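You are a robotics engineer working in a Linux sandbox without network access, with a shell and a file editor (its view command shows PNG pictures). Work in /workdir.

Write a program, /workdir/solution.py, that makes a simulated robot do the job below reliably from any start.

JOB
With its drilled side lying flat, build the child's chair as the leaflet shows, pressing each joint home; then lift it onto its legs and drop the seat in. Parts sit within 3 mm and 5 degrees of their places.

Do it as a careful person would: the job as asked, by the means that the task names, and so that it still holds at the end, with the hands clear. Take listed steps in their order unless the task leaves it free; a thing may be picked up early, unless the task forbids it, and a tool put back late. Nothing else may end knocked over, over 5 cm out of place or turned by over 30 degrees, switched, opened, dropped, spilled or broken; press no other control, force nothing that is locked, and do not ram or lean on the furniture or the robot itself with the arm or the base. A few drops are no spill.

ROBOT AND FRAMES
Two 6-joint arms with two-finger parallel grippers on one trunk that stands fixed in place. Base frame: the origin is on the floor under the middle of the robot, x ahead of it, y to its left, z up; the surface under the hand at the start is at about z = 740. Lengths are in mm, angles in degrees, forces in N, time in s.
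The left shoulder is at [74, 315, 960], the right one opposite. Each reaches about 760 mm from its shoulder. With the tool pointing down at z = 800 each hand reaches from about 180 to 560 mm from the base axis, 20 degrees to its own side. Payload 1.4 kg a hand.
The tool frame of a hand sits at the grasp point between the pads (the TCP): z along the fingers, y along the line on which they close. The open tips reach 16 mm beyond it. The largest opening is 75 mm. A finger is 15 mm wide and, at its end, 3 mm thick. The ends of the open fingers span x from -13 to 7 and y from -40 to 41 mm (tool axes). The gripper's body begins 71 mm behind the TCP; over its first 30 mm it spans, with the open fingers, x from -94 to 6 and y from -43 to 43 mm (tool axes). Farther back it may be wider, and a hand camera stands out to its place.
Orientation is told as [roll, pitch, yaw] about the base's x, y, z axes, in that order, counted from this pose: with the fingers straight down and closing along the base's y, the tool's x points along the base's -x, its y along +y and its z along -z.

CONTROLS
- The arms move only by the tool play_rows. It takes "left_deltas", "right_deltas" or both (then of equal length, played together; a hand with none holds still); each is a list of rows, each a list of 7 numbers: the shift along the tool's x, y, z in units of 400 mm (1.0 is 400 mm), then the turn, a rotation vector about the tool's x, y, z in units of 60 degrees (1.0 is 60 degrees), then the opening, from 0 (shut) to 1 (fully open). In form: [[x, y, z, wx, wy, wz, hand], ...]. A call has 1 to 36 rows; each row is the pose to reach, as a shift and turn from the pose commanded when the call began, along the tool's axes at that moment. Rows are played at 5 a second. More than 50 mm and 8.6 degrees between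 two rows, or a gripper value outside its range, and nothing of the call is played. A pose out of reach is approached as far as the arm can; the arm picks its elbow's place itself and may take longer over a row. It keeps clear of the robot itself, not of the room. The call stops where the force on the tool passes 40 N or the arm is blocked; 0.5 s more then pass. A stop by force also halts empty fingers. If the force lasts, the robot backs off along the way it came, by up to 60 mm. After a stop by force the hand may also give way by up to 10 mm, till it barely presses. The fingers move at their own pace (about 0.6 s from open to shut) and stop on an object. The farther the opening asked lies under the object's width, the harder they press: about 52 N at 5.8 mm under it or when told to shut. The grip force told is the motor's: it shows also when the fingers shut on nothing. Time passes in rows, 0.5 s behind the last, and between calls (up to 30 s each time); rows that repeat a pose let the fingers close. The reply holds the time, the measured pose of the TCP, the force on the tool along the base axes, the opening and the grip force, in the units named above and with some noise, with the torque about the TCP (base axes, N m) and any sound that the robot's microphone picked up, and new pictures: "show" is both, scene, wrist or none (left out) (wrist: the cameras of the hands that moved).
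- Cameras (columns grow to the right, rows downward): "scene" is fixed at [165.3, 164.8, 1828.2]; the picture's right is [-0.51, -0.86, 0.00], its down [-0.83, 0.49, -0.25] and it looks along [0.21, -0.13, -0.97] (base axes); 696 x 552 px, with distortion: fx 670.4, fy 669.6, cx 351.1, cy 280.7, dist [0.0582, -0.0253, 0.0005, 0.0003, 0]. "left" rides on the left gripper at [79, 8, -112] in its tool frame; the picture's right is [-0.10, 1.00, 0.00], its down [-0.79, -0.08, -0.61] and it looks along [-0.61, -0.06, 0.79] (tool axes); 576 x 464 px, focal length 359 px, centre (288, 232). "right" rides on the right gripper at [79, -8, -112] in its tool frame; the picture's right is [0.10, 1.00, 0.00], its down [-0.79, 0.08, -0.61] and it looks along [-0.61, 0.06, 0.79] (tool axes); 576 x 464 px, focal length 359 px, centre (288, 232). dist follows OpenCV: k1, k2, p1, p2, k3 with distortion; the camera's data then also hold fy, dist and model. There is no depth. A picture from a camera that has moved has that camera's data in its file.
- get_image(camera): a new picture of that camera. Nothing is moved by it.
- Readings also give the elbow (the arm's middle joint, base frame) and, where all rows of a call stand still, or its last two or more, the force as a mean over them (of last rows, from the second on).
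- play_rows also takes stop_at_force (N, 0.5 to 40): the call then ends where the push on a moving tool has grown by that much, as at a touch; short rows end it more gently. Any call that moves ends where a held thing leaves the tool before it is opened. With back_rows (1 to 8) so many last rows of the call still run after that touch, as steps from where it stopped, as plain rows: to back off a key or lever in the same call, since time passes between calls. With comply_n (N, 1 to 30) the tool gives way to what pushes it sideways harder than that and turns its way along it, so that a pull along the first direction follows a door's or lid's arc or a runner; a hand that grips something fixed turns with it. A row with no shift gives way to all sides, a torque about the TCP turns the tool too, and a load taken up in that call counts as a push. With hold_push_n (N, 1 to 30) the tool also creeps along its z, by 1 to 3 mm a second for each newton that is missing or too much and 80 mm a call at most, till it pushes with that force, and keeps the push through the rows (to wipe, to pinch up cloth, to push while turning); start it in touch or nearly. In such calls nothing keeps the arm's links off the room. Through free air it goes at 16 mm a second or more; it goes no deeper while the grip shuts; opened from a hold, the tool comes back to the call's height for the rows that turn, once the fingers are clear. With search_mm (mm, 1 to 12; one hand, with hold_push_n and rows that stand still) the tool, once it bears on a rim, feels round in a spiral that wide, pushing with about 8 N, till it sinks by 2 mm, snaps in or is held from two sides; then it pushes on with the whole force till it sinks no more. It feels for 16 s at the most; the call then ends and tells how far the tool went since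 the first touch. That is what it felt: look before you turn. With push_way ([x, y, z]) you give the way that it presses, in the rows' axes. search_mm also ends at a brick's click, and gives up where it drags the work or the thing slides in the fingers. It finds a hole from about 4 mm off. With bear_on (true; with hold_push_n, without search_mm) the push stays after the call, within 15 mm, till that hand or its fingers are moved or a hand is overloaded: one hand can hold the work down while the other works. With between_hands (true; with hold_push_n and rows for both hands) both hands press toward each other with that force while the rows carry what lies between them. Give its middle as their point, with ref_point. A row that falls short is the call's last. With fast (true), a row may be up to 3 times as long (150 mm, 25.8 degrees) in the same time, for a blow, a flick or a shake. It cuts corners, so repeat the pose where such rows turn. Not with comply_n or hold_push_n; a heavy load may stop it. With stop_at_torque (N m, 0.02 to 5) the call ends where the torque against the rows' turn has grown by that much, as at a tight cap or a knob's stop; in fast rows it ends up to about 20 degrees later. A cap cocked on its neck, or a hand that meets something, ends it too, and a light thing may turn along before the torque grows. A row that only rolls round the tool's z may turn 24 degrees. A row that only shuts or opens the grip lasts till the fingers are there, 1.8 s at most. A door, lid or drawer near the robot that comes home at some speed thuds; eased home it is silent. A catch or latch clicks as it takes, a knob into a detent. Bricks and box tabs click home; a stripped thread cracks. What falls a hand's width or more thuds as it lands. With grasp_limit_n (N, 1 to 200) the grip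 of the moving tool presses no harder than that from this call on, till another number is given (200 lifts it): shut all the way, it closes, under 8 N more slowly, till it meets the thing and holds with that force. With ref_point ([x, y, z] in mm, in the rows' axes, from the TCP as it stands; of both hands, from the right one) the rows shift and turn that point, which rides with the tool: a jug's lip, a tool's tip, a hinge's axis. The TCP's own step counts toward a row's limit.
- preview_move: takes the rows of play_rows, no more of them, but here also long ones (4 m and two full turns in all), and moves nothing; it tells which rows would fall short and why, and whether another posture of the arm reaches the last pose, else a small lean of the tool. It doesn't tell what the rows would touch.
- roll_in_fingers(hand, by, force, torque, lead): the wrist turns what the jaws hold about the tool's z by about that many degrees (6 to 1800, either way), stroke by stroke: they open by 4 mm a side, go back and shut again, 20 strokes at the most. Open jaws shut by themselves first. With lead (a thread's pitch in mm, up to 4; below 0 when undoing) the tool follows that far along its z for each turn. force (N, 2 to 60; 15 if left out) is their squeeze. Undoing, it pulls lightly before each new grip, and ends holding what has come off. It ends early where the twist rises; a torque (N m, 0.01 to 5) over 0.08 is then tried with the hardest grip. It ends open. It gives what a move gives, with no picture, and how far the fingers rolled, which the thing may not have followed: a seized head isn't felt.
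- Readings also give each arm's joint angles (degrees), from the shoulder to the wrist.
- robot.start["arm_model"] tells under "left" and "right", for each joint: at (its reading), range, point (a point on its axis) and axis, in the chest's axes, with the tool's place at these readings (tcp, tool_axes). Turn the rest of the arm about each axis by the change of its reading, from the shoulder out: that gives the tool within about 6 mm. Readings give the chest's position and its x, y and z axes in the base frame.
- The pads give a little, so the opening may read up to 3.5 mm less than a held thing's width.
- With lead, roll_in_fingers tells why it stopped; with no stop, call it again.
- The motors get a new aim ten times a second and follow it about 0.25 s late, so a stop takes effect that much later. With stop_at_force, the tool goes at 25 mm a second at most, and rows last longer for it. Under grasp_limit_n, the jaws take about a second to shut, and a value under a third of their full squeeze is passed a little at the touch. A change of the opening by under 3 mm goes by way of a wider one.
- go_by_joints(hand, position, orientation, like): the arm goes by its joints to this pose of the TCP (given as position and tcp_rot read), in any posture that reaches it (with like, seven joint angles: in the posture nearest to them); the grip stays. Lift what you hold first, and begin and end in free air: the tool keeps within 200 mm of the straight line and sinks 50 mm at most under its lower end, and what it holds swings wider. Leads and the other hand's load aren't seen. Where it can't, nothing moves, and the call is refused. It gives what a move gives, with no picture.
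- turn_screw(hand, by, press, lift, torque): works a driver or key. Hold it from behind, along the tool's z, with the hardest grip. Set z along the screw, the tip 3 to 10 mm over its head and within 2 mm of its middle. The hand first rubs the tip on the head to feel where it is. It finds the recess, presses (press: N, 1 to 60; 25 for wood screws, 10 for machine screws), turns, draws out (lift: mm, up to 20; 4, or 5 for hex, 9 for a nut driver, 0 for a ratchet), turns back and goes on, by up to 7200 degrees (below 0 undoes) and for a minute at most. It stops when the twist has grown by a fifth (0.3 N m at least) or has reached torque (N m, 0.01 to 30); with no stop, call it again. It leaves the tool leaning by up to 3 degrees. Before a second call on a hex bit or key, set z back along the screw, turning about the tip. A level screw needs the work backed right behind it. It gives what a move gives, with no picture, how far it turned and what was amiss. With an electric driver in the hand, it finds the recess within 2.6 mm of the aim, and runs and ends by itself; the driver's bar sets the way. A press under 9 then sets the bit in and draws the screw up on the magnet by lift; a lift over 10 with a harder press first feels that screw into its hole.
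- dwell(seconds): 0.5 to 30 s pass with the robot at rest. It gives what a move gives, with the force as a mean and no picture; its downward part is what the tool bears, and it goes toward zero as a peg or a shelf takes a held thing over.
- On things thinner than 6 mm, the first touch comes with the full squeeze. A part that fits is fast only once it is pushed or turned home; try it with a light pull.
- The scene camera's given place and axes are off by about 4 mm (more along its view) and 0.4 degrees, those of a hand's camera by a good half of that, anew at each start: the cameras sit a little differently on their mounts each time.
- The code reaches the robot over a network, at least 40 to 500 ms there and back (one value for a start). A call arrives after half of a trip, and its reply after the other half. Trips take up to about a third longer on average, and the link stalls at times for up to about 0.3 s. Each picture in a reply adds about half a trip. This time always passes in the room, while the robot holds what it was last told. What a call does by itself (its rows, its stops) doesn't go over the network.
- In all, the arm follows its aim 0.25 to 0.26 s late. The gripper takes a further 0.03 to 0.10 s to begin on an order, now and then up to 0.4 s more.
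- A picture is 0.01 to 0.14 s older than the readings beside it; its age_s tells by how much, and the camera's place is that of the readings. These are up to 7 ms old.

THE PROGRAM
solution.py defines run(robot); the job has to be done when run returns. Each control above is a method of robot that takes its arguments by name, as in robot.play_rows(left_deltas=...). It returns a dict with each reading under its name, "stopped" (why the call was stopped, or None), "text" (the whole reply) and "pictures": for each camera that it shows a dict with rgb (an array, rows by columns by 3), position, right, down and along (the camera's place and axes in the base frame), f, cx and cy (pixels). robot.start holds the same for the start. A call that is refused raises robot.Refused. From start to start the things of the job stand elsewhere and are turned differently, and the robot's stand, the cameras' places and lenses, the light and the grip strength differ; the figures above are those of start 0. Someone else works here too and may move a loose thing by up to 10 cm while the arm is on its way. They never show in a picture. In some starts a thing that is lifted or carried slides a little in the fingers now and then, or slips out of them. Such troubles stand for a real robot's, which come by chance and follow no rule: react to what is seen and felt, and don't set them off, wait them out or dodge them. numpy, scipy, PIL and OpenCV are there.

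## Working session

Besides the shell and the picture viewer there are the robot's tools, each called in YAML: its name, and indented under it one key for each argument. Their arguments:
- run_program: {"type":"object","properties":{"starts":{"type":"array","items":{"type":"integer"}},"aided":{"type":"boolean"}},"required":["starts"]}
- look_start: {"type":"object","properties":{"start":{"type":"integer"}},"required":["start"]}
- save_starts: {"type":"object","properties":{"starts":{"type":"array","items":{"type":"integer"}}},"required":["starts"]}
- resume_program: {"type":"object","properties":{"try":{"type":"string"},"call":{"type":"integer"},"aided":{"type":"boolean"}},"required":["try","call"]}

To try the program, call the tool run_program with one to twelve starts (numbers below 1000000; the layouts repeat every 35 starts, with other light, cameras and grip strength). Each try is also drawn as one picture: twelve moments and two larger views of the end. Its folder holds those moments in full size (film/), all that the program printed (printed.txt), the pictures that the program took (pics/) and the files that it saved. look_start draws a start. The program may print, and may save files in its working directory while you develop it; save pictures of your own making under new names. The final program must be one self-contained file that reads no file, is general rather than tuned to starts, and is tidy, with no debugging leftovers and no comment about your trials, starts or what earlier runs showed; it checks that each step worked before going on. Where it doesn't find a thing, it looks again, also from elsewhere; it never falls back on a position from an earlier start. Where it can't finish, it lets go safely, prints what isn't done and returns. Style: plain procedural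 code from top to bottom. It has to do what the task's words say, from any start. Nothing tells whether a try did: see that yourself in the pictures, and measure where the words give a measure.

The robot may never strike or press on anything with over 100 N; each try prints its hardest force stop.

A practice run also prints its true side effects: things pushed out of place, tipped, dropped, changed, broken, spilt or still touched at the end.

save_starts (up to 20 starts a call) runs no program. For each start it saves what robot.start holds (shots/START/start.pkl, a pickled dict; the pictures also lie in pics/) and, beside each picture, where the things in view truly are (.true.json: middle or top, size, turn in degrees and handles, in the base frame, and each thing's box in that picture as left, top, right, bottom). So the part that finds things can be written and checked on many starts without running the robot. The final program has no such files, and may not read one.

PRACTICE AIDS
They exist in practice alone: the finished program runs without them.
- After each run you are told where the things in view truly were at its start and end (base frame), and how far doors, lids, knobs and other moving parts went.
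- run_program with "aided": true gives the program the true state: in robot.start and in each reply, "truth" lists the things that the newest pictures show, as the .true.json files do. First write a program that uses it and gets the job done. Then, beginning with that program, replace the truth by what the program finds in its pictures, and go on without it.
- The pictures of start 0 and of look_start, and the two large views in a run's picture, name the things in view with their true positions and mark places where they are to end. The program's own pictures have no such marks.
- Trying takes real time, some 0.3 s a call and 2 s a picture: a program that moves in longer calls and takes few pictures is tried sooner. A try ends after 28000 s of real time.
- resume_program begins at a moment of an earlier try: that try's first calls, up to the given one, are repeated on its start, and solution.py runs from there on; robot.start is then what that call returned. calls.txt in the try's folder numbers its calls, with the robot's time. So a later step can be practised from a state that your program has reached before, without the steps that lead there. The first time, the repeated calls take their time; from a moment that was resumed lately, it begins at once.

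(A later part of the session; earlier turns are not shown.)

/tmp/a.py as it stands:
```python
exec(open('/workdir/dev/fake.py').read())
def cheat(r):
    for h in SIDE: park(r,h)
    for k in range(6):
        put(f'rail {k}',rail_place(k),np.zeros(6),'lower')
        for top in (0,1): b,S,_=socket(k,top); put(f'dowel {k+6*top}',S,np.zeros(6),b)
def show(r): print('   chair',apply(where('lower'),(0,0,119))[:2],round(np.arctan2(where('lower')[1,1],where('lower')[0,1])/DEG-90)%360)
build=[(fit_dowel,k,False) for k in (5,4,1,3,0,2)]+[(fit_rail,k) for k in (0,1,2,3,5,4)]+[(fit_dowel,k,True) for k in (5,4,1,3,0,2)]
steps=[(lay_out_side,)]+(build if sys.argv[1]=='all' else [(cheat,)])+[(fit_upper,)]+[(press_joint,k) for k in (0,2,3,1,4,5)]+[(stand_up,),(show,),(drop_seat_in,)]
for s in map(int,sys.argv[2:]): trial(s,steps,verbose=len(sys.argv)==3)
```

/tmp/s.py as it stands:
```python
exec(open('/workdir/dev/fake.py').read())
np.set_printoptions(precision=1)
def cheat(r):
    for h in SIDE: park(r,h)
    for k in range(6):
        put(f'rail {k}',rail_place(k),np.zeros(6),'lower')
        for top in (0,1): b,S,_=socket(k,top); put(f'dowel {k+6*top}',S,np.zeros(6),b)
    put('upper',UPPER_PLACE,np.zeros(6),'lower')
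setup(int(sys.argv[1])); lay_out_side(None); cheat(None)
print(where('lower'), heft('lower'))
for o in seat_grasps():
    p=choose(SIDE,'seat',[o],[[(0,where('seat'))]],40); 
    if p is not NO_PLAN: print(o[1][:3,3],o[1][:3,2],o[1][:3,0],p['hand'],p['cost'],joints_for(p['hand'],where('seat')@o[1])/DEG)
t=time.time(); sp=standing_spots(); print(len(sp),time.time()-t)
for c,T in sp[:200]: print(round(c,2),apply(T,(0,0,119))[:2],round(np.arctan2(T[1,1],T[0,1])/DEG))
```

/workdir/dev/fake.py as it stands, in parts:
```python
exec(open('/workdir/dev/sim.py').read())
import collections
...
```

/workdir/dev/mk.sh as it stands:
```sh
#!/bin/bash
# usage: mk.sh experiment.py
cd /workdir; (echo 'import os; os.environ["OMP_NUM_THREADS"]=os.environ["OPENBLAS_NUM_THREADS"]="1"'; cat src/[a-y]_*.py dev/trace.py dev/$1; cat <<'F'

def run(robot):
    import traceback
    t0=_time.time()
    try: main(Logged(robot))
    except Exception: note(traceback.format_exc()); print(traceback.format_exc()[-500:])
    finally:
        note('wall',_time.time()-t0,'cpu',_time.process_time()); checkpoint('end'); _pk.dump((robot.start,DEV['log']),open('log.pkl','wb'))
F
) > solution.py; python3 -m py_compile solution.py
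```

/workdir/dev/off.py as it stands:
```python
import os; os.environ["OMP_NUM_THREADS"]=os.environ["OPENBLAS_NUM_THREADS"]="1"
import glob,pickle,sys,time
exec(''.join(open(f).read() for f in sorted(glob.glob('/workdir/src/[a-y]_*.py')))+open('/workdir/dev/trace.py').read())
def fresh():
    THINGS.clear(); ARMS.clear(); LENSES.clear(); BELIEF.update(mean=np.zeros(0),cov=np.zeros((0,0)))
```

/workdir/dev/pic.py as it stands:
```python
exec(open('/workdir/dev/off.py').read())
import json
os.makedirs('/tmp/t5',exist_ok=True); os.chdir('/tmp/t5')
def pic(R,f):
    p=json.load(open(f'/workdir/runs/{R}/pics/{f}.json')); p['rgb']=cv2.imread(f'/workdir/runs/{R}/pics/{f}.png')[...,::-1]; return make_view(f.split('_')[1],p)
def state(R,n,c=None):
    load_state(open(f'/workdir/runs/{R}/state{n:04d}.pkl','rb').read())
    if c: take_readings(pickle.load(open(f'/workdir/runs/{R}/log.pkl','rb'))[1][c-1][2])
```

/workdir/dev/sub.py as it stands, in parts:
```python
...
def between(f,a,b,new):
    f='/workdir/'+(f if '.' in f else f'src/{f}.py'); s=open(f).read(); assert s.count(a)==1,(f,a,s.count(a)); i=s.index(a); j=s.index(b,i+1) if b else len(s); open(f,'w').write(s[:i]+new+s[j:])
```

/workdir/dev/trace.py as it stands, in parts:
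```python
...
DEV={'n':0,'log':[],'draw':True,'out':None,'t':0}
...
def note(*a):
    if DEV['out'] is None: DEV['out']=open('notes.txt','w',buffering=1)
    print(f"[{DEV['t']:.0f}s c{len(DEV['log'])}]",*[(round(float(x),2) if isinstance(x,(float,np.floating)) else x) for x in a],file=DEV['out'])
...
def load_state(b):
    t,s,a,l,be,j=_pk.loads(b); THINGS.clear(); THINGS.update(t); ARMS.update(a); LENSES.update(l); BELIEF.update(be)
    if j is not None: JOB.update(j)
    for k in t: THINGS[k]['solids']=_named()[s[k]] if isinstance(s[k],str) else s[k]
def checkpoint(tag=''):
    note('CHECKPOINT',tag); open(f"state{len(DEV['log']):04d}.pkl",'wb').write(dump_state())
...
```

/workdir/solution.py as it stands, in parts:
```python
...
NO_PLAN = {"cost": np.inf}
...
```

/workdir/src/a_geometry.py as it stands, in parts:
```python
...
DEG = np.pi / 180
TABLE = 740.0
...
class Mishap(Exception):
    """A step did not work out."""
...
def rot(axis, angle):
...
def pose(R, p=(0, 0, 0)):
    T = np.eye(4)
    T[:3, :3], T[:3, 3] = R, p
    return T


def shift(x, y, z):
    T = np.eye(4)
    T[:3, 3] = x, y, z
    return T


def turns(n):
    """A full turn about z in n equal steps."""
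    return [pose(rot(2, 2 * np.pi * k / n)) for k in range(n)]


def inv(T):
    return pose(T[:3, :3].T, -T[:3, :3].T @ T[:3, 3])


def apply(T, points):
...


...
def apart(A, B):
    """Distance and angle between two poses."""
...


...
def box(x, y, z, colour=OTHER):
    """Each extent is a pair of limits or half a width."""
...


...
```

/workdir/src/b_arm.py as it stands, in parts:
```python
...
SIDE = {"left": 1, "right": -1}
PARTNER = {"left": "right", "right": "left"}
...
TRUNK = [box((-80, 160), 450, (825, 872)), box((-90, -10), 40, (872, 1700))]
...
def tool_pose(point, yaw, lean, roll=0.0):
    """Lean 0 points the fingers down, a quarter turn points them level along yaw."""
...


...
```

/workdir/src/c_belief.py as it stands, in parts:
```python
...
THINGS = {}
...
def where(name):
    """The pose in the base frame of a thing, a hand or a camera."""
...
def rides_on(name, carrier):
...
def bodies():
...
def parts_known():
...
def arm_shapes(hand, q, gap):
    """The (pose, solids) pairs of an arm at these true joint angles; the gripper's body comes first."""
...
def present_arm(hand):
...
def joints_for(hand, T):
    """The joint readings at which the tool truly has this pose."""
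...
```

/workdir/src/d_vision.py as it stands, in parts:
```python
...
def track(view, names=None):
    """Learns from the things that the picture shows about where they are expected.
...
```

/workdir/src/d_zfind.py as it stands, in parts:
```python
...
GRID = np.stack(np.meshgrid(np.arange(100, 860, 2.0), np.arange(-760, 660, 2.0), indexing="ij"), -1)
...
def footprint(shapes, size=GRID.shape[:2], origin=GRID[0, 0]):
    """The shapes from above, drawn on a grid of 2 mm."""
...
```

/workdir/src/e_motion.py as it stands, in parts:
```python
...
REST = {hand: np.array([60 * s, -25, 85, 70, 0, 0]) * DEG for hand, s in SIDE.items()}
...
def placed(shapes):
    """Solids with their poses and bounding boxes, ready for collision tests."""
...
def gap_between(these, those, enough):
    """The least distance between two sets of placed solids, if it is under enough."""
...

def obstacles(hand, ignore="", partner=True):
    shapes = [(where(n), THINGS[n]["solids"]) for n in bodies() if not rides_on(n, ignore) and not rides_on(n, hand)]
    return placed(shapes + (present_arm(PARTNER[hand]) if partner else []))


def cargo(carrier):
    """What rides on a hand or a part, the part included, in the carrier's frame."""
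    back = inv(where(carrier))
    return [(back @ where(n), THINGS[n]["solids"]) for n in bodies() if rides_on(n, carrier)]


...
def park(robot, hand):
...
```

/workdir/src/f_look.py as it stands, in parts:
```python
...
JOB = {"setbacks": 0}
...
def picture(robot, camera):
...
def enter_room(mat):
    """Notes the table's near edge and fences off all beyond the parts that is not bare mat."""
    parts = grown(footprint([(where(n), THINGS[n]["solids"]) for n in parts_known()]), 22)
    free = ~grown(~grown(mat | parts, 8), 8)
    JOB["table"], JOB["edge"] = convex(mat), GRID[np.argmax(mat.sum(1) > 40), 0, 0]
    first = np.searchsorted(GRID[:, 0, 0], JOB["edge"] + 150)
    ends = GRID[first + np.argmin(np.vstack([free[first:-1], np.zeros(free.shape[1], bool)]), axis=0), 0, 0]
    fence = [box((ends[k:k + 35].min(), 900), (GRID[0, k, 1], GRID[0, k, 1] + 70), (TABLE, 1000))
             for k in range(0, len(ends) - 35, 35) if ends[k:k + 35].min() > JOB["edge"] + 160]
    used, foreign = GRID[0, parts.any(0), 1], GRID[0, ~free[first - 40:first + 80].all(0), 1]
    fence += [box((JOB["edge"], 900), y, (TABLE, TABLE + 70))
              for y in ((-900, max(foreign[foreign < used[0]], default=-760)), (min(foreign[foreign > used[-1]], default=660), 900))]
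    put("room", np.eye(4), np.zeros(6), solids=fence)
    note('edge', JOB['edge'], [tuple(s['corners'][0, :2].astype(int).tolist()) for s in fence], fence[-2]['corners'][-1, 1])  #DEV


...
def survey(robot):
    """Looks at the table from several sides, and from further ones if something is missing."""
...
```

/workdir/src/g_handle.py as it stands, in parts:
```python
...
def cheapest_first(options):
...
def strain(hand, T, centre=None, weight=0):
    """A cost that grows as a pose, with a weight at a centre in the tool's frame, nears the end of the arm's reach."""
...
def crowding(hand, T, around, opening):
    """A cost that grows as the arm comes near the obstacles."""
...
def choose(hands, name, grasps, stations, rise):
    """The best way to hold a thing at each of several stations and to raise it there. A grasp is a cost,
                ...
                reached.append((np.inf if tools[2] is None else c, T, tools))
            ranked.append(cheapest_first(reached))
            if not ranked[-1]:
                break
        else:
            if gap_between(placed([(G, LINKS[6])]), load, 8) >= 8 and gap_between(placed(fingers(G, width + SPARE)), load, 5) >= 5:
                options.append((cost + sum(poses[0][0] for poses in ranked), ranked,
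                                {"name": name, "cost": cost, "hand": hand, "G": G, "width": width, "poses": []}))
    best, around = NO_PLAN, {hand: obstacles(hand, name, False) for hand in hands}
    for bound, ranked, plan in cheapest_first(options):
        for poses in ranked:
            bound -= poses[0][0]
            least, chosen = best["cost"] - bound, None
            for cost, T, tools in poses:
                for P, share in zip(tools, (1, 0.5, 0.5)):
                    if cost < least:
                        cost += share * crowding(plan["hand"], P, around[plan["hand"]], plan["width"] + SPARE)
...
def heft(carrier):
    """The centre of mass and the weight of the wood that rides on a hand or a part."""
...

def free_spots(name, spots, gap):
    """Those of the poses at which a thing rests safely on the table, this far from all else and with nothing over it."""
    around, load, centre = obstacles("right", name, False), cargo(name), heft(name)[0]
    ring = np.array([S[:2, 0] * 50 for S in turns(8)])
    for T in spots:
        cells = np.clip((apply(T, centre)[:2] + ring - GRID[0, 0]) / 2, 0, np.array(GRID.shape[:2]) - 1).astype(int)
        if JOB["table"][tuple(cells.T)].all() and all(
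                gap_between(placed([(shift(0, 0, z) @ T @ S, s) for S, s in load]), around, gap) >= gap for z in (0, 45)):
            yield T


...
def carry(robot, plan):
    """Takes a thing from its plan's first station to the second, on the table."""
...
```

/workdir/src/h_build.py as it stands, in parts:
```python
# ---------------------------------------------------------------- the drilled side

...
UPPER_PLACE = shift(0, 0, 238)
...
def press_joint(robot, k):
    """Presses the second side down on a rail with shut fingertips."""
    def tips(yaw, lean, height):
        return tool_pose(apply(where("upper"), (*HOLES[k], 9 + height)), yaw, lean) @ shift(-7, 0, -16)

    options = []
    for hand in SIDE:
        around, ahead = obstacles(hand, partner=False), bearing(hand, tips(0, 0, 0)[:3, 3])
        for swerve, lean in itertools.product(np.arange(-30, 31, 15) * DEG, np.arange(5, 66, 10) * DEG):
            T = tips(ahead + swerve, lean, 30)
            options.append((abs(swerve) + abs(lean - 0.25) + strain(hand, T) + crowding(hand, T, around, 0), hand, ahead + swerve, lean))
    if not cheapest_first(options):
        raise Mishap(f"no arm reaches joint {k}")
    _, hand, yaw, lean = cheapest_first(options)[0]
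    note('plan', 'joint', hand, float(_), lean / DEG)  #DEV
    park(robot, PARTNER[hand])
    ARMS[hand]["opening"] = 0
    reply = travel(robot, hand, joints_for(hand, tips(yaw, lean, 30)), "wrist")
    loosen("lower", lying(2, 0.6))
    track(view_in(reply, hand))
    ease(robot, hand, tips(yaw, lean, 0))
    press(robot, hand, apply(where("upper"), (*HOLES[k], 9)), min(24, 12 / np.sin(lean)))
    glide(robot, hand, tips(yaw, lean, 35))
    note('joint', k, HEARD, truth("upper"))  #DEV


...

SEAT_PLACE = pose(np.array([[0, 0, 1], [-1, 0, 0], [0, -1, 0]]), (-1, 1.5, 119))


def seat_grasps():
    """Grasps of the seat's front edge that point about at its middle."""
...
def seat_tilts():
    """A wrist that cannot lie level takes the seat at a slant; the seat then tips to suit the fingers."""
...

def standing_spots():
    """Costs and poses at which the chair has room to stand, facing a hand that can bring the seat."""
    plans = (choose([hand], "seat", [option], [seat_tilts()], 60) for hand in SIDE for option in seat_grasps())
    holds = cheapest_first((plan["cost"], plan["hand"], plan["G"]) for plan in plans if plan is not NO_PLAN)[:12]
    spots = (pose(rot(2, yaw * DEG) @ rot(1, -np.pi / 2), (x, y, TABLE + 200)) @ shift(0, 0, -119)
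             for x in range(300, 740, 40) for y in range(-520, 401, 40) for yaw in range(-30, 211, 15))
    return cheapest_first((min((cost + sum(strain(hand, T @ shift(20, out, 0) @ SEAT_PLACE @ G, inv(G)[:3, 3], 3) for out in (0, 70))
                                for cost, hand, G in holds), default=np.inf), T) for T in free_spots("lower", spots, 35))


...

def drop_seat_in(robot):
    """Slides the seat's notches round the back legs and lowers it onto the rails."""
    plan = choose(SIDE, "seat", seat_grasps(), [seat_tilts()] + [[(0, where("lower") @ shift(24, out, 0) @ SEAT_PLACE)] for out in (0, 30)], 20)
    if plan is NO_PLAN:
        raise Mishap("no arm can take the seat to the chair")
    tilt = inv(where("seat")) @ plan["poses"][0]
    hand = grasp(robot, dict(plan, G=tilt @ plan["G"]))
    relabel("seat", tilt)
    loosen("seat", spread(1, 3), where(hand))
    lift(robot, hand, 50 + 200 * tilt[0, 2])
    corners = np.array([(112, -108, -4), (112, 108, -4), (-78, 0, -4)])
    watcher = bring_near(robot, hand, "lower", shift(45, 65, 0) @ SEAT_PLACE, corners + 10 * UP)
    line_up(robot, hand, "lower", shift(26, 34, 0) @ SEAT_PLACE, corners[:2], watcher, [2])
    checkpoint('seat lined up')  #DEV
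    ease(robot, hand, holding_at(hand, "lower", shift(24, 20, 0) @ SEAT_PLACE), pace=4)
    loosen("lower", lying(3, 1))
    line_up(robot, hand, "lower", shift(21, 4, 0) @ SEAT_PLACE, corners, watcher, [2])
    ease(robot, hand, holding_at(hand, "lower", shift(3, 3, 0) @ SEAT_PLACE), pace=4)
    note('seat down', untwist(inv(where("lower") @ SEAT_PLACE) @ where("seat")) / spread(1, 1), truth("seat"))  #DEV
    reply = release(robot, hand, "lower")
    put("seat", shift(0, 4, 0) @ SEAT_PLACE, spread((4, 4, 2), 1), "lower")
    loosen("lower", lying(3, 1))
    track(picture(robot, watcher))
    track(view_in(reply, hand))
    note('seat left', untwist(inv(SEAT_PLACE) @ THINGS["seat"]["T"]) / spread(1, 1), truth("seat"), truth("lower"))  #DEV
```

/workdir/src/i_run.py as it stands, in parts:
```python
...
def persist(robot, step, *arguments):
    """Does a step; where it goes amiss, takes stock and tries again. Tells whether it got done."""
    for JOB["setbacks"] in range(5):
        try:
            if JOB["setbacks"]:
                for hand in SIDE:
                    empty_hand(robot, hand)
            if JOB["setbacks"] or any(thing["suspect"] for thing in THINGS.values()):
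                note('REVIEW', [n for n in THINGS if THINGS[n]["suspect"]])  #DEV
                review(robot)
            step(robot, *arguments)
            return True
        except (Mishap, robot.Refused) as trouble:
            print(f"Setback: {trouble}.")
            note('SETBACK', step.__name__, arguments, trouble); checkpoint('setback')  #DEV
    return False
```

```bash
cd /workdir && cat > /tmp/s2.py <<'E'
exec(open('/tmp/s.py').read().split("print(where")[0])
plans = [choose([hand], "seat", [option], [seat_tilts()], 60) for hand in SIDE for option in seat_grasps()]
for c,p in cheapest_first((p['cost'],p) for p in plans): print(round(c,2),p['hand'],p['G'][:3,3],p['G'][:3,2],p['G'][:3,0],round(np.arcsin(p['poses'][0][0,2])/DEG),joints_for(p['hand'],p['poses'][0]@p['G'])/DEG)
sp=standing_spots(); print(len(sp))
for c,T in sp[:60]: print(round(c,2),apply(T,(0,0,119))[:2],round(np.arctan2(T[1,1],T[0,1])/DEG),end=' | ')
grasps = [(abs(lean) / 80, UPPER_PLACE @ tool_pose((-28, -34, 0), yaw, lean * DEG), 36) for yaw in (-np.pi / 2, np.pi / 2) for lean in range(-40, 41, 10)]
for hand in SIDE:
  for g in grasps:
    a=choose([hand],'lower',[g],[[(0,where('lower'))]],30); b=choose([hand],'lower',[g],[sp],30)
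    print(hand,g[1][:3,2],g[1][:3,0],round(a['cost'],2),round(b['cost'],2),*([] if b is NO_PLAN else [apply(b['poses'][0],(0,0,119))[:2],b['poses'][0][:2,1],joints_for(hand,b['poses'][0]@g[1])/DEG]))
E
python3 /tmp/s2.py 0
```

```text
0.74 right [-103.   -70.    -4.5] [0.8 0.6 0. ] [-0.6  0.8 -0. ] 12 [-31.7  55.9 127.9 -68.7 -62.6  76. ]
0.92 right [-103.   -35.    -4.5] [0.9 0.3 0. ] [-0.3  0.9 -0. ] 24 [-22.3  43.6 142.5 -64.6 -36.8  79.1]
0.94 right [-103.   -35.    -4.5] [0.9 0.5 0. ] [-0.5  0.9 -0. ] 18 [-25.7  50.7 135.2 -67.  -52.1  77.5]
1.06 right [-103.     0.    -4.5] [ 1.  -0.2  0. ] [-0.2 -1.  -0. ] 24 [ 18.6  42.6 146.3 -69.4  30.4 -81.2]
1.07 right [-103.   -70.    -4.5] [0.9 0.4 0. ] [-0.4  0.9 -0. ] 18 [-29.7  49.5 136.6 -67.8 -48.3  76.7]
1.09 right [-103.     0.    -4.5] [1. 0. 0.] [ 0. -1. -0.] 24 [ 12.9  41.7 151.3 -76.1  13.9 -84.4]
1.19 right [-103.     0.    -4.5] [1.  0.2 0. ] [-0.2  1.  -0. ] 24 [-12.6  42.9 148.8 -74.  -20.9  84.9]
1.21 right [-103.     0.    -4.5] [1. 0. 0.] [ 0.  1. -0.] 24 [ -6.2  41.9 152.8 -78.3  -3.6  87.8]
1.22 right [-103.    35.    -4.5] [ 1.  -0.1  0. ] [-0.1 -1.  -0. ] 24 [ 23.3  42.  145.3 -67.5  30.5 -79.1]
1.25 right [-103.   -35.    -4.5] [0.9 0.5 0. ] [ 0.5 -0.9 -0. ] 24 [-14.   40.4 151.2 -71.1 -40.8 -97.3]
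1.27 right [-103.   -35.    -4.5] [1.  0.1 0. ] [-0.1  1.  -0. ] 24 [-17.6  42.2 148.7 -72.7 -21.3  82.7]
1.31 right [-103.   -35.    -4.5] [0.9 0.3 0. ] [ 0.3 -0.9 -0. ] 24 [ -6.9  40.8 154.  -77.6 -23.  -92.8]
1.36 right [-103.   -70.    -4.5] [0.7 0.7 0. ] [-0.7  0.7 -0. ] 6 [-32.3  61.9 118.1 -69.5 -75.3  76.5]
1.38 right [-103.   -70.    -4.5] [0.9 0.4 0. ] [ 0.4 -0.9 -0. ] 24 [-17.   39.9 151.5 -71.  -36.  -98.2]
1.39 right [-103.   -70.    -4.5] [0.8 0.6 0. ] [ 0.6 -0.8 -0. ] 18 [ -23.5   46.3  147.3  -74.8  -54.  -102.1]
1.47 right [-103.     0.    -4.5] [ 1.  -0.2  0. ] [ 0.2  1.  -0. ] 24 [  1.3  41.1 154.3 -79.   14.8  90.9]
1.49 right [-103.     0.    -4.5] [1.  0.2 0. ] [ 0.2 -1.  -0. ] 24 [  5.8  41.4 154.  -79.5  -4.1 -87.4]
1.52 right [-103.    35.    -4.5] [ 1.  -0.1  0. ] [ 0.1  1.  -0. ] 24 [  6.3  41.1 153.6 -77.9  15.2  93. ]
1.53 right [-103.   -70.    -4.5] [0.7 0.7 0. ] [ 0.7 -0.7 -0. ] 12 [ -28.2   51.6  140.5  -72.3  -70.5 -107.8]
1.6 right [-103.   -35.    -4.5] [1.  0.1 0. ] [ 0.1 -1.  -0. ] 24 [  0.8  41.4 154.1 -79.3  -4.5 -89.4]
42
1.03 [380. 160.] -120 | 1.1 [420. 160.] -120 | 1.22 [420. 120.] -120 | 1.39 [420. 120.] -105 | 1.42 [500.  40.] 180 | 1.47 [380. 120.] -120 | 1.48 [420.  80.] -120 | 1.51 [380. 120.] -105 | 1.52 [500.  80.] 180 | 1.53 [460.  40.] -165 | 1.56 [420.  80.] 165 | 1.58 [420.  80.] -105 | 1.58 [420.  40.] -135 | 1.64 [380.  80.] -120 | 1.67 [380. 200.] -135 | 1.67 [380. 120.] 165 | 1.71 [460.  40.] 165 | 1.78 [420.  40.] 165 | 1.79 [380.  80.] -105 | 1.84 [460.  40.] 180 | 1.85 [380.  80.] 165 | 1.85 [460.  80.] -90 | 1.89 [420.  40.] -165 | 1.91 [460.  80.] 180 | 1.92 [460.  40.] -90 | 1.96 [380.  80.] -90 | 1.97 [420.  80.] 180 | 1.98 [380.  80.] 180 | 2.01 [420.  40.] -105 | 2.02 [380.  40.] -120 | 2.05 [420.  80.]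 -90 | 2.05 [340. 120.] 165 | 2.07 [340.  80.] -90 | 2.09 [380.  40.] 165 | 2.09 [380.  40.] -105 | 2.11 [460.   0.] -90 | 2.21 [380.  40.] -165 | 2.22 [380.  80.] -75 | 2.27 [380. 160.] -135 | 2.33 [340.  80.] 180 | 2.6 [420.  40.] 180 | 2.62 [380.  40.] 180 | left [-0.   0.6 -0.8] [-0.   0.8  0.6] inf inf
left [-0.   0.5 -0.9] [-0.   0.9  0.5] inf inf
left [-0.   0.3 -0.9] [-0.   0.9  0.3] inf inf
left [-0.   0.2 -1. ] [-0.   1.   0.2] inf inf
left [ 0. -0. -1.] [-0.  1. -0.] inf inf
left [ 0.  -0.2 -1. ] [-0.   1.  -0.2] inf inf
left [ 0.  -0.3 -0.9] [-0.   0.9 -0.3] 0.9 inf
left [ 0.  -0.5 -0.9] [-0.   0.9 -0.5] 0.41 inf
left [ 0.  -0.6 -0.8] [-0.   0.8 -0.6] inf inf
left [-0.  -0.6 -0.8] [-0.  -0.8  0.6] inf inf
left [-0.  -0.5 -0.9] [-0.  -0.9  0.5] inf inf
left [-0.  -0.3 -0.9] [-0.  -0.9  0.3] inf inf
left [-0.  -0.2 -1. ] [-0.  -1.   0.2] inf inf
left [ 0.  0. -1.] [-0. -1. -0.] inf inf
left [ 0.   0.2 -1. ] [-0.  -1.  -0.2] inf inf
left [ 0.   0.3 -0.9] [-0.  -0.9 -0.3] inf inf
left [ 0.   0.5 -0.9] [-0.  -0.9 -0.5] inf inf
left [ 0.   0.6 -0.8] [-0.  -0.8 -0.6] inf inf
right [-0.   0.6 -0.8] [-0.   0.8  0.6] inf inf
right [-0.   0.5 -0.9] [-0.   0.9  0.5] inf inf
right [-0.   0.3 -0.9] [-0.   0.9  0.3] inf inf
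right [-0.   0.2 -1. ] [-0.   1.   0.2] inf 2.16 [420.  80.] [-1.   0.3] [ 11.6  46.9 120.3 -75.  -71.3  90. ]
right [ 0. -0. -1.] [-0.  1. -0.] inf 2.15 [460.  40.] [-1.   0.3] [  5.4  47.2 119.5 -74.4 -67.5  90. ]
right [ 0.  -0.2 -1. ] [-0.   1.  -0.2] inf 1.74 [500.  80.] [-1.  0.] [  9.5  58.9  90.8 -57.4 -68.4  90. ]
right [ 0.  -0.3 -0.9] [-0.   0.9 -0.3] inf 1.68 [500.  40.] [-1.  0.] [  5.3  53.9 102.6 -64.2 -62.6  90. ]
right [ 0.  -0.5 -0.9] [-0.   0.9 -0.5] inf 1.94 [460.  40.] [-1.  -0.3] [  6.7  54.7 100.7 -63.1 -66.1  90. ]
right [ 0.  -0.6 -0.8] [-0.   0.8 -0.6] inf inf
right [-0.  -0.6 -0.8] [-0.  -0.8  0.6] inf inf
right [-0.  -0.5 -0.9] [-0.  -0.9  0.5] inf inf
right [-0.  -0.3 -0.9] [-0.  -0.9  0.3] inf 2.17 [460.  40.] [-1.  -0.3] [  9.2  48.  117.3 -73.1 -73.7 -90.1]
right [-0.  -0.2 -1. ] [-0.  -1.   0.2] inf 2.06 [500.  40.] [-1.  0.] [  8.3  47.6 118.6 -73.9 -69.6 -90.1]
right [ 0.  0. -1.] [-0. -1. -0.] inf 2.09 [500.  80.] [-1.  0.] [ 11.5  51.3 109.  -68.  -76.3 -90.1]
right [ 0.   0.2 -1. ] [-0.  -1.  -0.2] inf 3.55 [380.  80.] [-1.  0.] [ 13.9  42.6 133.4 -83.7 -84.  -90.1]
right [ 0.   0.3 -0.9] [-0.  -0.9 -0.3] 0.93 inf
right [ 0.   0.5 -0.9] [-0.  -0.9 -0.5] 0.45 inf
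right [ 0.   0.6 -0.8] [-0.  -0.8 -0.6] 0.5 inf
```

```bash
cd /workdir && cat > /tmp/p.py <<'E'
import sys; sys.path.insert(0,'/workdir/dev'); from sub import *
between('h_build','def standing_spots():','def drop_seat_in','''def seat_effort(holds, T):
    """The cost of bringing the seat to the chair at the pose T, in the best of these holds."""
    return min((cost + sum(strain(hand, T @ shift(20, out, 0) @ SEAT_PLACE @ G, inv(G)[:3, 3], 3) for out in (0, 70))
                for cost, hand, G in holds if T[2, 0] > 0.9 and apply(T, (0, 300, 119))[0] > 120), default=np.inf)


def chair_grasps():
    """Grasps of the chair's seat rails at which its weight does not turn it between the pads."""
    across = [(shift(-28, -34, 238), 36), (pose(rot(0, np.pi), (-28, -34, 0)), 36), (pose(rot(0, -np.pi / 2), (-28, 96, 119)), 36),
              (pose(rot(1, np.pi / 2) @ rot(2, np.pi / 2), (-25, 96, 119)), 18)]
    return [(abs(lean) / 100, S @ tool_pose((0, 0, 0), yaw, lean * DEG), width)
            for S, width in across for yaw in (-np.pi / 2, np.pi / 2) for lean in range(-40, 41, 10)]


def stand_up(robot):
    """Lifts the chair onto its legs, then turns it till a hand can bring the seat."""
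    plans = (choose([hand], "seat", [option], [seat_tilts()], 60) for hand in SIDE for option in seat_grasps())
    holds = cheapest_first((plan["cost"], plan["hand"], plan["G"]) for plan in plans if plan is not NO_PLAN)[:12]
    spots = (pose(rot(2, yaw * DEG) @ rot(1, -np.pi / 2), (x, y, TABLE + 200)) @ shift(0, 0, -119)
             for x in range(300, 740, 30) for y in range(-520, 401, 40) for yaw in range(0, 360, 15))
    spots = [T for T in free_spots("lower", spots, 30) if apply(T, FEET)[:, 0].min() > JOB["edge"] + 30]
    good = cheapest_first((seat_effort(holds, T), T) for T in spots)[:30]
    if not good:
        raise Mishap("there is no place for the chair to which an arm can bring the seat")

    def rating(T):
        return min(seat_effort(holds, T), good[0][0] + 1.5 + min(np.dot(apart(T, spot), (0.002, 0.8)) for _, spot in good))

    station = [(rating(T), T) for T in spots]
    for _ in range(4):
        now = where("lower")
        limit = rating(now) - 1 if now[2, 0] > 0.9 else np.inf
        plan = choose(SIDE, "lower", chair_grasps(), [[(0, now)], [option for option in station if option[0] < limit]], 30)
        if plan is NO_PLAN and limit < np.inf:
            return
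        note('plan', 'chair', apply(plan["poses"][1], (0, 0, 119))[:2], np.arctan2(*plan["poses"][1][1::-1, 1]) / DEG // 1) if plan is not NO_PLAN else 0  #DEV
        carry(robot, plan)
        checkpoint('chair set down')  #DEV


''')
sub('h_build','''(-1, 1.5, 119))
''','''(-1, 1.5, 119))
FEET = np.array(list(itertools.product([-200], (-110, 110), (-9, 247))))
''')
E
python3 /tmp/p.py; (time python3 /tmp/a.py end 0) 2>&1 & (time python3 /tmp/a.py end 16) 2>&1 ; wait
```

```text
   chair [450. 320.] 90
0 [450. 439.] FAIL drop_seat_in [] the right arm has no room where it is to go 23s sim 300 lL1.0 uL1.1 jL0.2 jL0.2 jR0.2 jR0.2 jR0.4 jR0.5 c180.0 lR3.2 c180.0 lR0.9 sR1.2
   plan lower left 1.0049255166634454 [-0. -0. -1.] [-28. -23.  11.] [-47.  64.  57.  58.   1.  39.] [-49.  55.  75.  50.   1.  40.]
   plan upper left 1.0796119369077464 [-0. -0. -1.] [-28. -18.  10.] [ -2.  29. 124.  25.  31.  87.] [-40.  22.  75.  62.  24.  45.]
   plan joint left 0.18852786185743012 25.0
   plan joint left 0.19049050544167154 25.0
   plan joint right 0.20809875794741592 25.0
   plan joint right 0.22139256682542238 25.0
   plan joint right 0.3608652381980153 35.0
   plan joint right 0.5353981633974483 45.0
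   plan chair [300. 320.] 180.0
   plan lower right 3.193050371848659 [ 0.  0. -1.] [-28. -34. 238.] [ 37.  19.  81.  62. -22. -48.] [ 45.  54. 102. -64. -72. -90.]
   plan chair [450. 320.] 180.0
   plan lower right 0.8651093646355081 [ 0. -0. -1.] [-28. -34. 238.] [ 46.  54. 102. -64. -42.  90.] [ 35.  75.  55. -38. -53.  90.]
   plan seat right 1.192188577910914 [ 1.  0. -0.] [-103.  -35.   -5.] [-20.  31. 131. -14. -30.  73.] [ 72.  47.  76.   4.  48. 124.] [ 75.  45.  78.   5.  51. 127.]

real	0m24.194s
user	0m21.935s
sys	0m0.103s
   chair [540.  80.] 45
16 [624. 164.] ok 30s sim 307 lL1.1 uL1.4 jL0.2 jL0.2 jR0.2 jR0.2 jR0.4 jR0.5 c135.0 lL1.6 sR1.4
   plan lower left 1.0814774467608512 [-0. -0. -1.] [-28. -23.  11.] [-37.  67.  52.  61.   0.  59.] [-46.  51.  82.  46.   0.  47.]
   plan upper left 1.3599228688643812 [-0. -0. -1.] [-28. -18.  10.] [  8.  39. 106.  39.  30. 103.] [-36.  19.  80.  62.  24.  53.]
   plan joint left 0.18695517973325945 25.0
   plan joint left 0.19168619754073332 25.0
   plan joint right 0.1937159259740656 25.0
   plan joint right 0.2114887859651656 25.0
   plan joint right 0.3608652381980153 35.0
   plan joint right 0.5353981633974483 45.0
   plan chair [540.  80.] 135.0
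   plan lower left 1.595129046972822 [ 0. -0. -1.] [-28. -34. 238.] [-38.  21.  79.  59.  23.  51.] [-56.  59.  91. -61. -71.  94.]
   plan seat right 1.373030906182097 [ 1.  1. -0.] [-103.  -70.   -4.] [ -13.   44.  114.  -21.  -57. -101.] [ 66.  42.  91. -14.  60. -51.] [ 69.  44.  86.  -9.  62. -48.]

real	0m31.481s
user	0m28.531s
sys	0m0.146s
```

```bash
cd /workdir && cat > /tmp/p.py <<'E'
import sys; sys.path.insert(0,'/workdir/dev'); from sub import *
between('e_motion','def obstacles(','def cargo','''def obstacles(hand, ignore="", parked=False):
    """All that an arm has to keep clear of, with the other arm as it stands or as it is parked."""
    shapes = [(where(n), THINGS[n]["solids"]) for n in bodies() if not rides_on(n, ignore) and not rides_on(n, hand)]
    other = PARTNER[hand]
    return placed(shapes + (arm_shapes(other, REST[other], 0) if parked else present_arm(other)))


''')
import re
for f in ('g_handle','h_build'):
    p=f'/workdir/src/{f}.py'; s=open(p).read(); s=s.replace('partner=False','parked=True').replace('name, False)','name, parked=True)'); open(p,'w').write(s)
between('h_build','def seat_effort(','def chair_grasps','''def seat_effort(holds, around, T):
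    """The cost of bringing the seat to the chair at the pose T, in the best of these holds."""
    far, near = (T @ shift(20, out, 0) @ SEAT_PLACE for out in (70, 0))
    options = cheapest_first((cost + sum(strain(hand, S @ G, inv(G)[:3, 3], 3) for S in (far, near)), hand, G) for cost, hand, G in holds)
    return min((cost + crowding(hand, far @ G, around[hand], 26) for cost, hand, G in options[:2]), default=np.inf)


''')
sub('h_build','''    spots = [T for T in free_spots("lower", spots, 30) if apply(T, FEET)[:, 0].min() > JOB["edge"] + 30]
    good = cheapest_first((seat_effort(holds, T), T) for T in spots)[:30]
''','''    spots = [T for T in free_spots("lower", spots, 30) if on_table(apply(T, FEET), 30)]
    around = {hand: obstacles(hand, "lower", parked=True) for hand in SIDE}
    good = cheapest_first((seat_effort(holds, around, T), T) for T in spots)[:30]
''')
sub('h_build','min(seat_effort(holds, T),','min(seat_effort(holds, around, T),')
between('g_handle','def free_spots(','# ------','''def on_table(points, margin):
    ring = np.array([S[:2, 0] * margin for S in turns(8)])
    cells = np.clip((points[:, None, :2] + ring - GRID[0, 0]) / 2, 0, np.array(GRID.shape[:2]) - 1).astype(int)
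    return JOB["table"][tuple(cells.T)].all()


def free_spots(name, spots, gap):
    """Those of the poses at which a thing rests safely on the table, this far from all else and with nothing over it."""
    around, load, centre = obstacles("right", name, parked=True), cargo(name), heft(name)[0]
    for T in spots:
        if on_table(apply(T, [centre]), 50) and all(
                gap_between(placed([(shift(0, 0, z) @ T @ S, s) for S, s in load]), around, gap) >= gap for z in (0, 45)):
            yield T


''')
E
python3 /tmp/p.py; grep -n "obstacles(" src/*.py; cat > /tmp/t.py <<'E'
exec(open('/workdir/dev/pic.py').read())
import glob
ims=[]
for R in ('019_start0','019_start16','019_start5','020_start12'):
    f=sorted(glob.glob(f'/workdir/runs/{R}/state*.pkl'))[0]; load_state(open(f,'rb').read())
    im=np.dstack([JOB['table']*90,footprint([(where(n),THINGS[n]['solids']) for n in parts_known()])*200,footprint([(np.eye(4),THINGS['room']['solids']+TRUNK)])*200]).astype('u1')[::-1,::-1]
    ims.append(im); print(R,GRID[JOB['table']].min(0),GRID[JOB['table']].max(0),where('seat')[:2,3])
cv2.imwrite('/workdir/v/m.png',np.vstack([np.hstack(ims[:2]),np.hstack(ims[2:])]))
E
python3 /tmp/t.py
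```

```text
src/e_motion.py:27:def obstacles(hand, ignore="", parked=False):
src/e_motion.py:97:    start, around, load = np.clip(ARMS[hand]["q"], LOW, HIGH), obstacles(hand), cargo(hand)
src/f_look.py:30:    around = obstacles(hand)
src/g_handle.py:34:    around, options = obstacles(hand, parked=True), []
src/g_handle.py:67:    best, around = NO_PLAN, {hand: obstacles(hand, name, parked=True) for hand in hands}
src/g_handle.py:102:    around, load, centre = obstacles("right", name, parked=True), cargo(name), heft(name)[0]
src/h_build.py:242:        around, ahead = obstacles(hand, parked=True), bearing(hand, tips(0, 0, 0)[:3, 3])
src/h_build.py:300:    around = {hand: obstacles(hand, "lower", parked=True) for hand in SIDE}
src/i_run.py:22:    if clearance(hand, arm["q"], obstacles(hand), 18) < 18:
019_start0 [ 148. -760.] [852. 522.] [ 575.63 -281.57]
019_start16 [ 240. -760.] [858. 574.] [ 675.81 -229.14]
019_start5 [ 136. -760.] [840. 412.] [ 564.6  -390.41]
020_start12 [ 240. -760.] [858. 472.] [ 674.76 -331.98]
```

View /workdir/v/m.png

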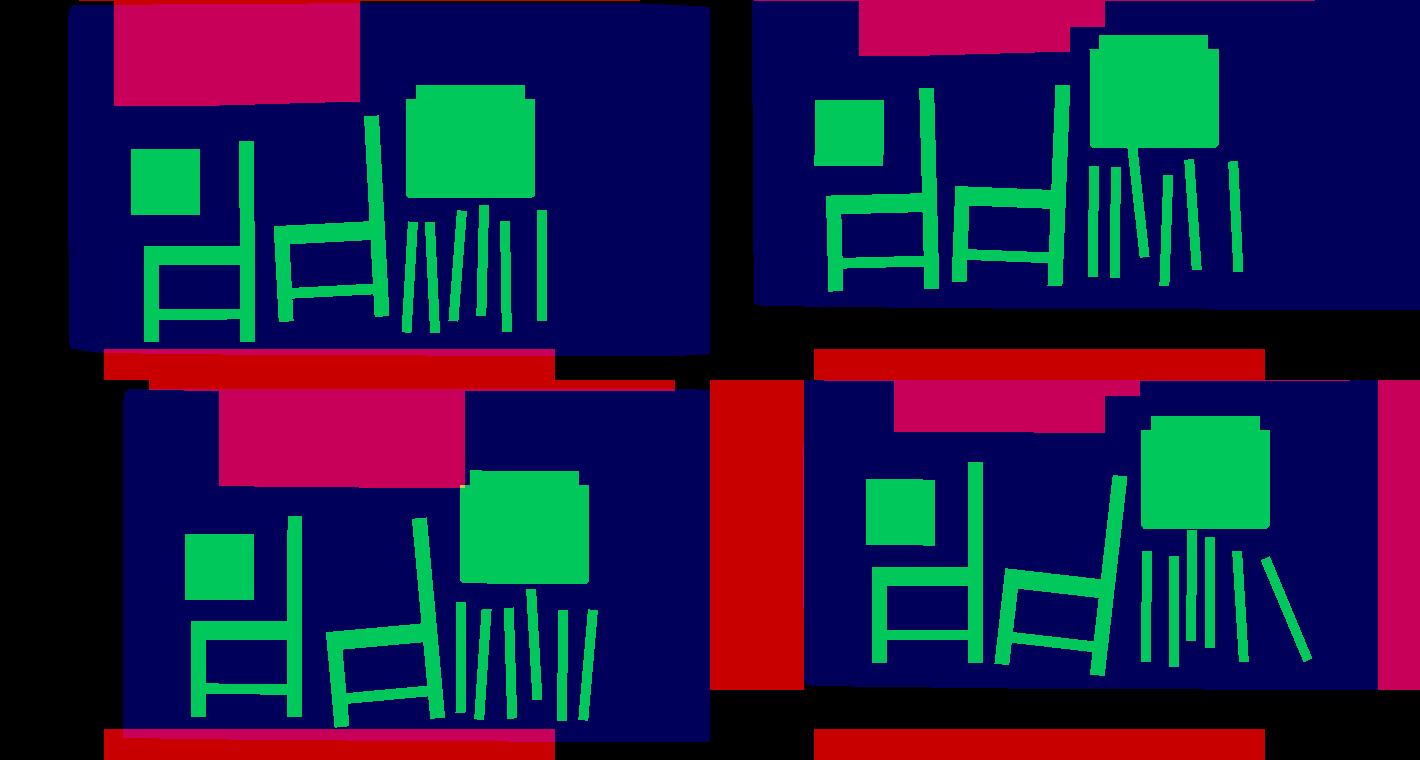

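```bash
cd /workdir && cat > /tmp/p.py <<'E'
import sys; sys.path.insert(0,'/workdir/dev'); from sub import *
between('f_look','    fence = [box((ends[k:k + 35]','    used, foreign','''    strips = [(ends[k:k + 10].min(), GRID[0, k, 1]) for k in range(0, len(ends), 10) if ends[k:k + 10].min() > JOB["edge"] + 160]
    runs = [np.array(list(run)).T for _, run in itertools.groupby(strips, lambda strip: (strip[0] // 30, strip[1] // 140))]
    fence = [box((x.min(), 900), (y[0], y[-1] + 20), (TABLE, 1000)) for x, y in runs]
''')
sub('dev/sim.py','<450+oy','<520+oy')
E
python3 /tmp/p.py; cat dev/t4.py; (python3 /tmp/a.py end 0 1 3 4 8 11 30 > /tmp/o1 2>&1 &  python3 /tmp/a.py end 6 10 13 15 21 31 32 34 > /tmp/o2 2>&1; wait); cat /tmp/o1 /tmp/o2 | sed 's/ j[LR][0-9.]*//g'
```

```text
exec(open('/workdir/dev/off.py').read())
os.makedirs('/tmp/t4',exist_ok=True); os.chdir('/tmp/t4')
for s in sys.argv[1:]:
    fresh(); t0=time.time(); start,out=pickle.load(open(f'/workdir/runs/{s}/survey.pkl','rb')); DEV['truth']=sum([r.get('truth',[]) for r in out],[])
    begin_belief(start); conclude(digest(start,out)); print(s,time.time()-t0)
    for n in parts_known():
        if 'dowel' not in n or n=='dowel 0': print('  ',where(n)[:2,3],round(heading(where(n))/DEG),truth(n)[:85])
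   chair [330. 320.] 90
0 [330. 439.] FAIL drop_seat_in [] no arm can take the seat to the chair 23s sim 231 lL1.0 uL1.1 c180.0 lR2.2
   chair [450. 240.] 90
1 [450. 359.] ok 15s sim 262 uL2.1 c180.0 lR2.9 sR1.1
   chair [600.  40.] 90
3 [600. 159.] ok 26s sim 323 lR1.1 uL1.5 c180.0 lL1.2 sR1.0
   chair [540.   0.] 90
4 [540. 119.] ok 27s sim 311 lR1.0 uR1.7 c180.0 lL2.1 sR1.4
   chair [510. 160.] 105
8 [479. 275.] ok 26s sim 316 lR1.0 uR1.4 c-165.0 lL2.4 sR1.0
   chair [420. 160.] 75
11 [451. 275.] FAIL drop_seat_in [] the right arm finds no free way 30s sim 216 uL1.1 c165.0 lR2.9 sR1.5
30 [ 416. -132.] FAIL fit_upper [] no arm gets at the part 5s sim 36 lR1.0
   chair [600.  40.] 90
6 [600. 159.] ok 23s sim 320 lR1.0 uL1.2 c180.0 lL1.5 sR1.0
   chair [570. -80.] 75
10 [601.  35.] ok 17s sim 298 lR1.4 uL1.6 c165.0 lL1.4 sR1.2
13 [420. -55.] FAIL fit_upper [] no arm gets at the part 0s sim 0 
   chair [600.   0.] 90
15 [600. 119.] ok 18s sim 303 lR1.1 uL1.5 c180.0 lL1.0 sR0.9
   chair [420. 160.] 75
21 [451. 275.] ok 29s sim 315 lR1.2 uL1.3 c165.0 lR3.0 sR1.9
   chair [570. -80.] 75
31 [601.  35.] ok 32s sim 305 lR1.0 uR1.7 c165.0 lL1.2 sR1.2
   chair [450. 320.] 90
32 [450. 439.] ok 29s sim 293 lR1.0 uL1.1 c180.0 lR2.1 sR1.3
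   chair [510. 160.] 105
34 [479. 275.] ok 11s sim 270 uL1.7 c-165.0 lL2.4 sR1.0
```

```bash
cd /workdir && cat > dev/e12.py <<'E'
def main(robot):
    survey(robot); checkpoint('surveyed')
    steps=([(lay_out_side,)]+[(fit_dowel,k,False) for k in (5,4,1,3,0,2)]+[(fit_rail,k) for k in (0,1,2,3,5,4)]+[(fit_dowel,k,True) for k in (5,4,1,3,0,2)]
       +[(fit_upper,)]+[(press_joint,k) for k in (0,2,3,1,4,5)]+[(stand_up,),(drop_seat_in,)])
    for s in steps:
        note('STEP',s[0].__name__,s[1:])
        if not persist(robot,*s): return
        checkpoint(s[0].__name__)
    for h in SIDE: park(robot,h)
    track(picture(robot,'scene'))
E
sed -i 's/for JOB\["setbacks"\] in range(5)/for JOB["setbacks"] in range(3)/' src/i_run.py; dev/mk.sh e12.py; python3 dev/t4.py 019_start5 | head -5; tail -2 /tmp/t4/notes.txt
```

```text
019_start5 36.0566782951355
   [ 564.63 -390.43] 0 |seat T[575, -380, 797] y-90 t0 d[-10.4 -10.4  12. ]
   [ 373.85 -102.42] 5 |lower T[383, -93, 749] y-84 t0 d[-9.1 -9.4  0. ]
   [385.85 165.85] 0 |upper T[394, 175, 749] y-90 t0 d[-8.2 -9.2 -0. ]
   [484.85 219.4 ] 0 |-
[0s c0] tray [np.float64(0.6186419076492538), np.float64(0.28683564981355986)]
[0s c0] edge 136.0 [(368, -740), (842, -720), (838, -700), (838, -560), (838, -420), (838, -280), (644, -220), (644, -140), (646, 0), (648, 140), (838, 220), (840, 280), (136, -900), (136, 412)] -740.0
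```

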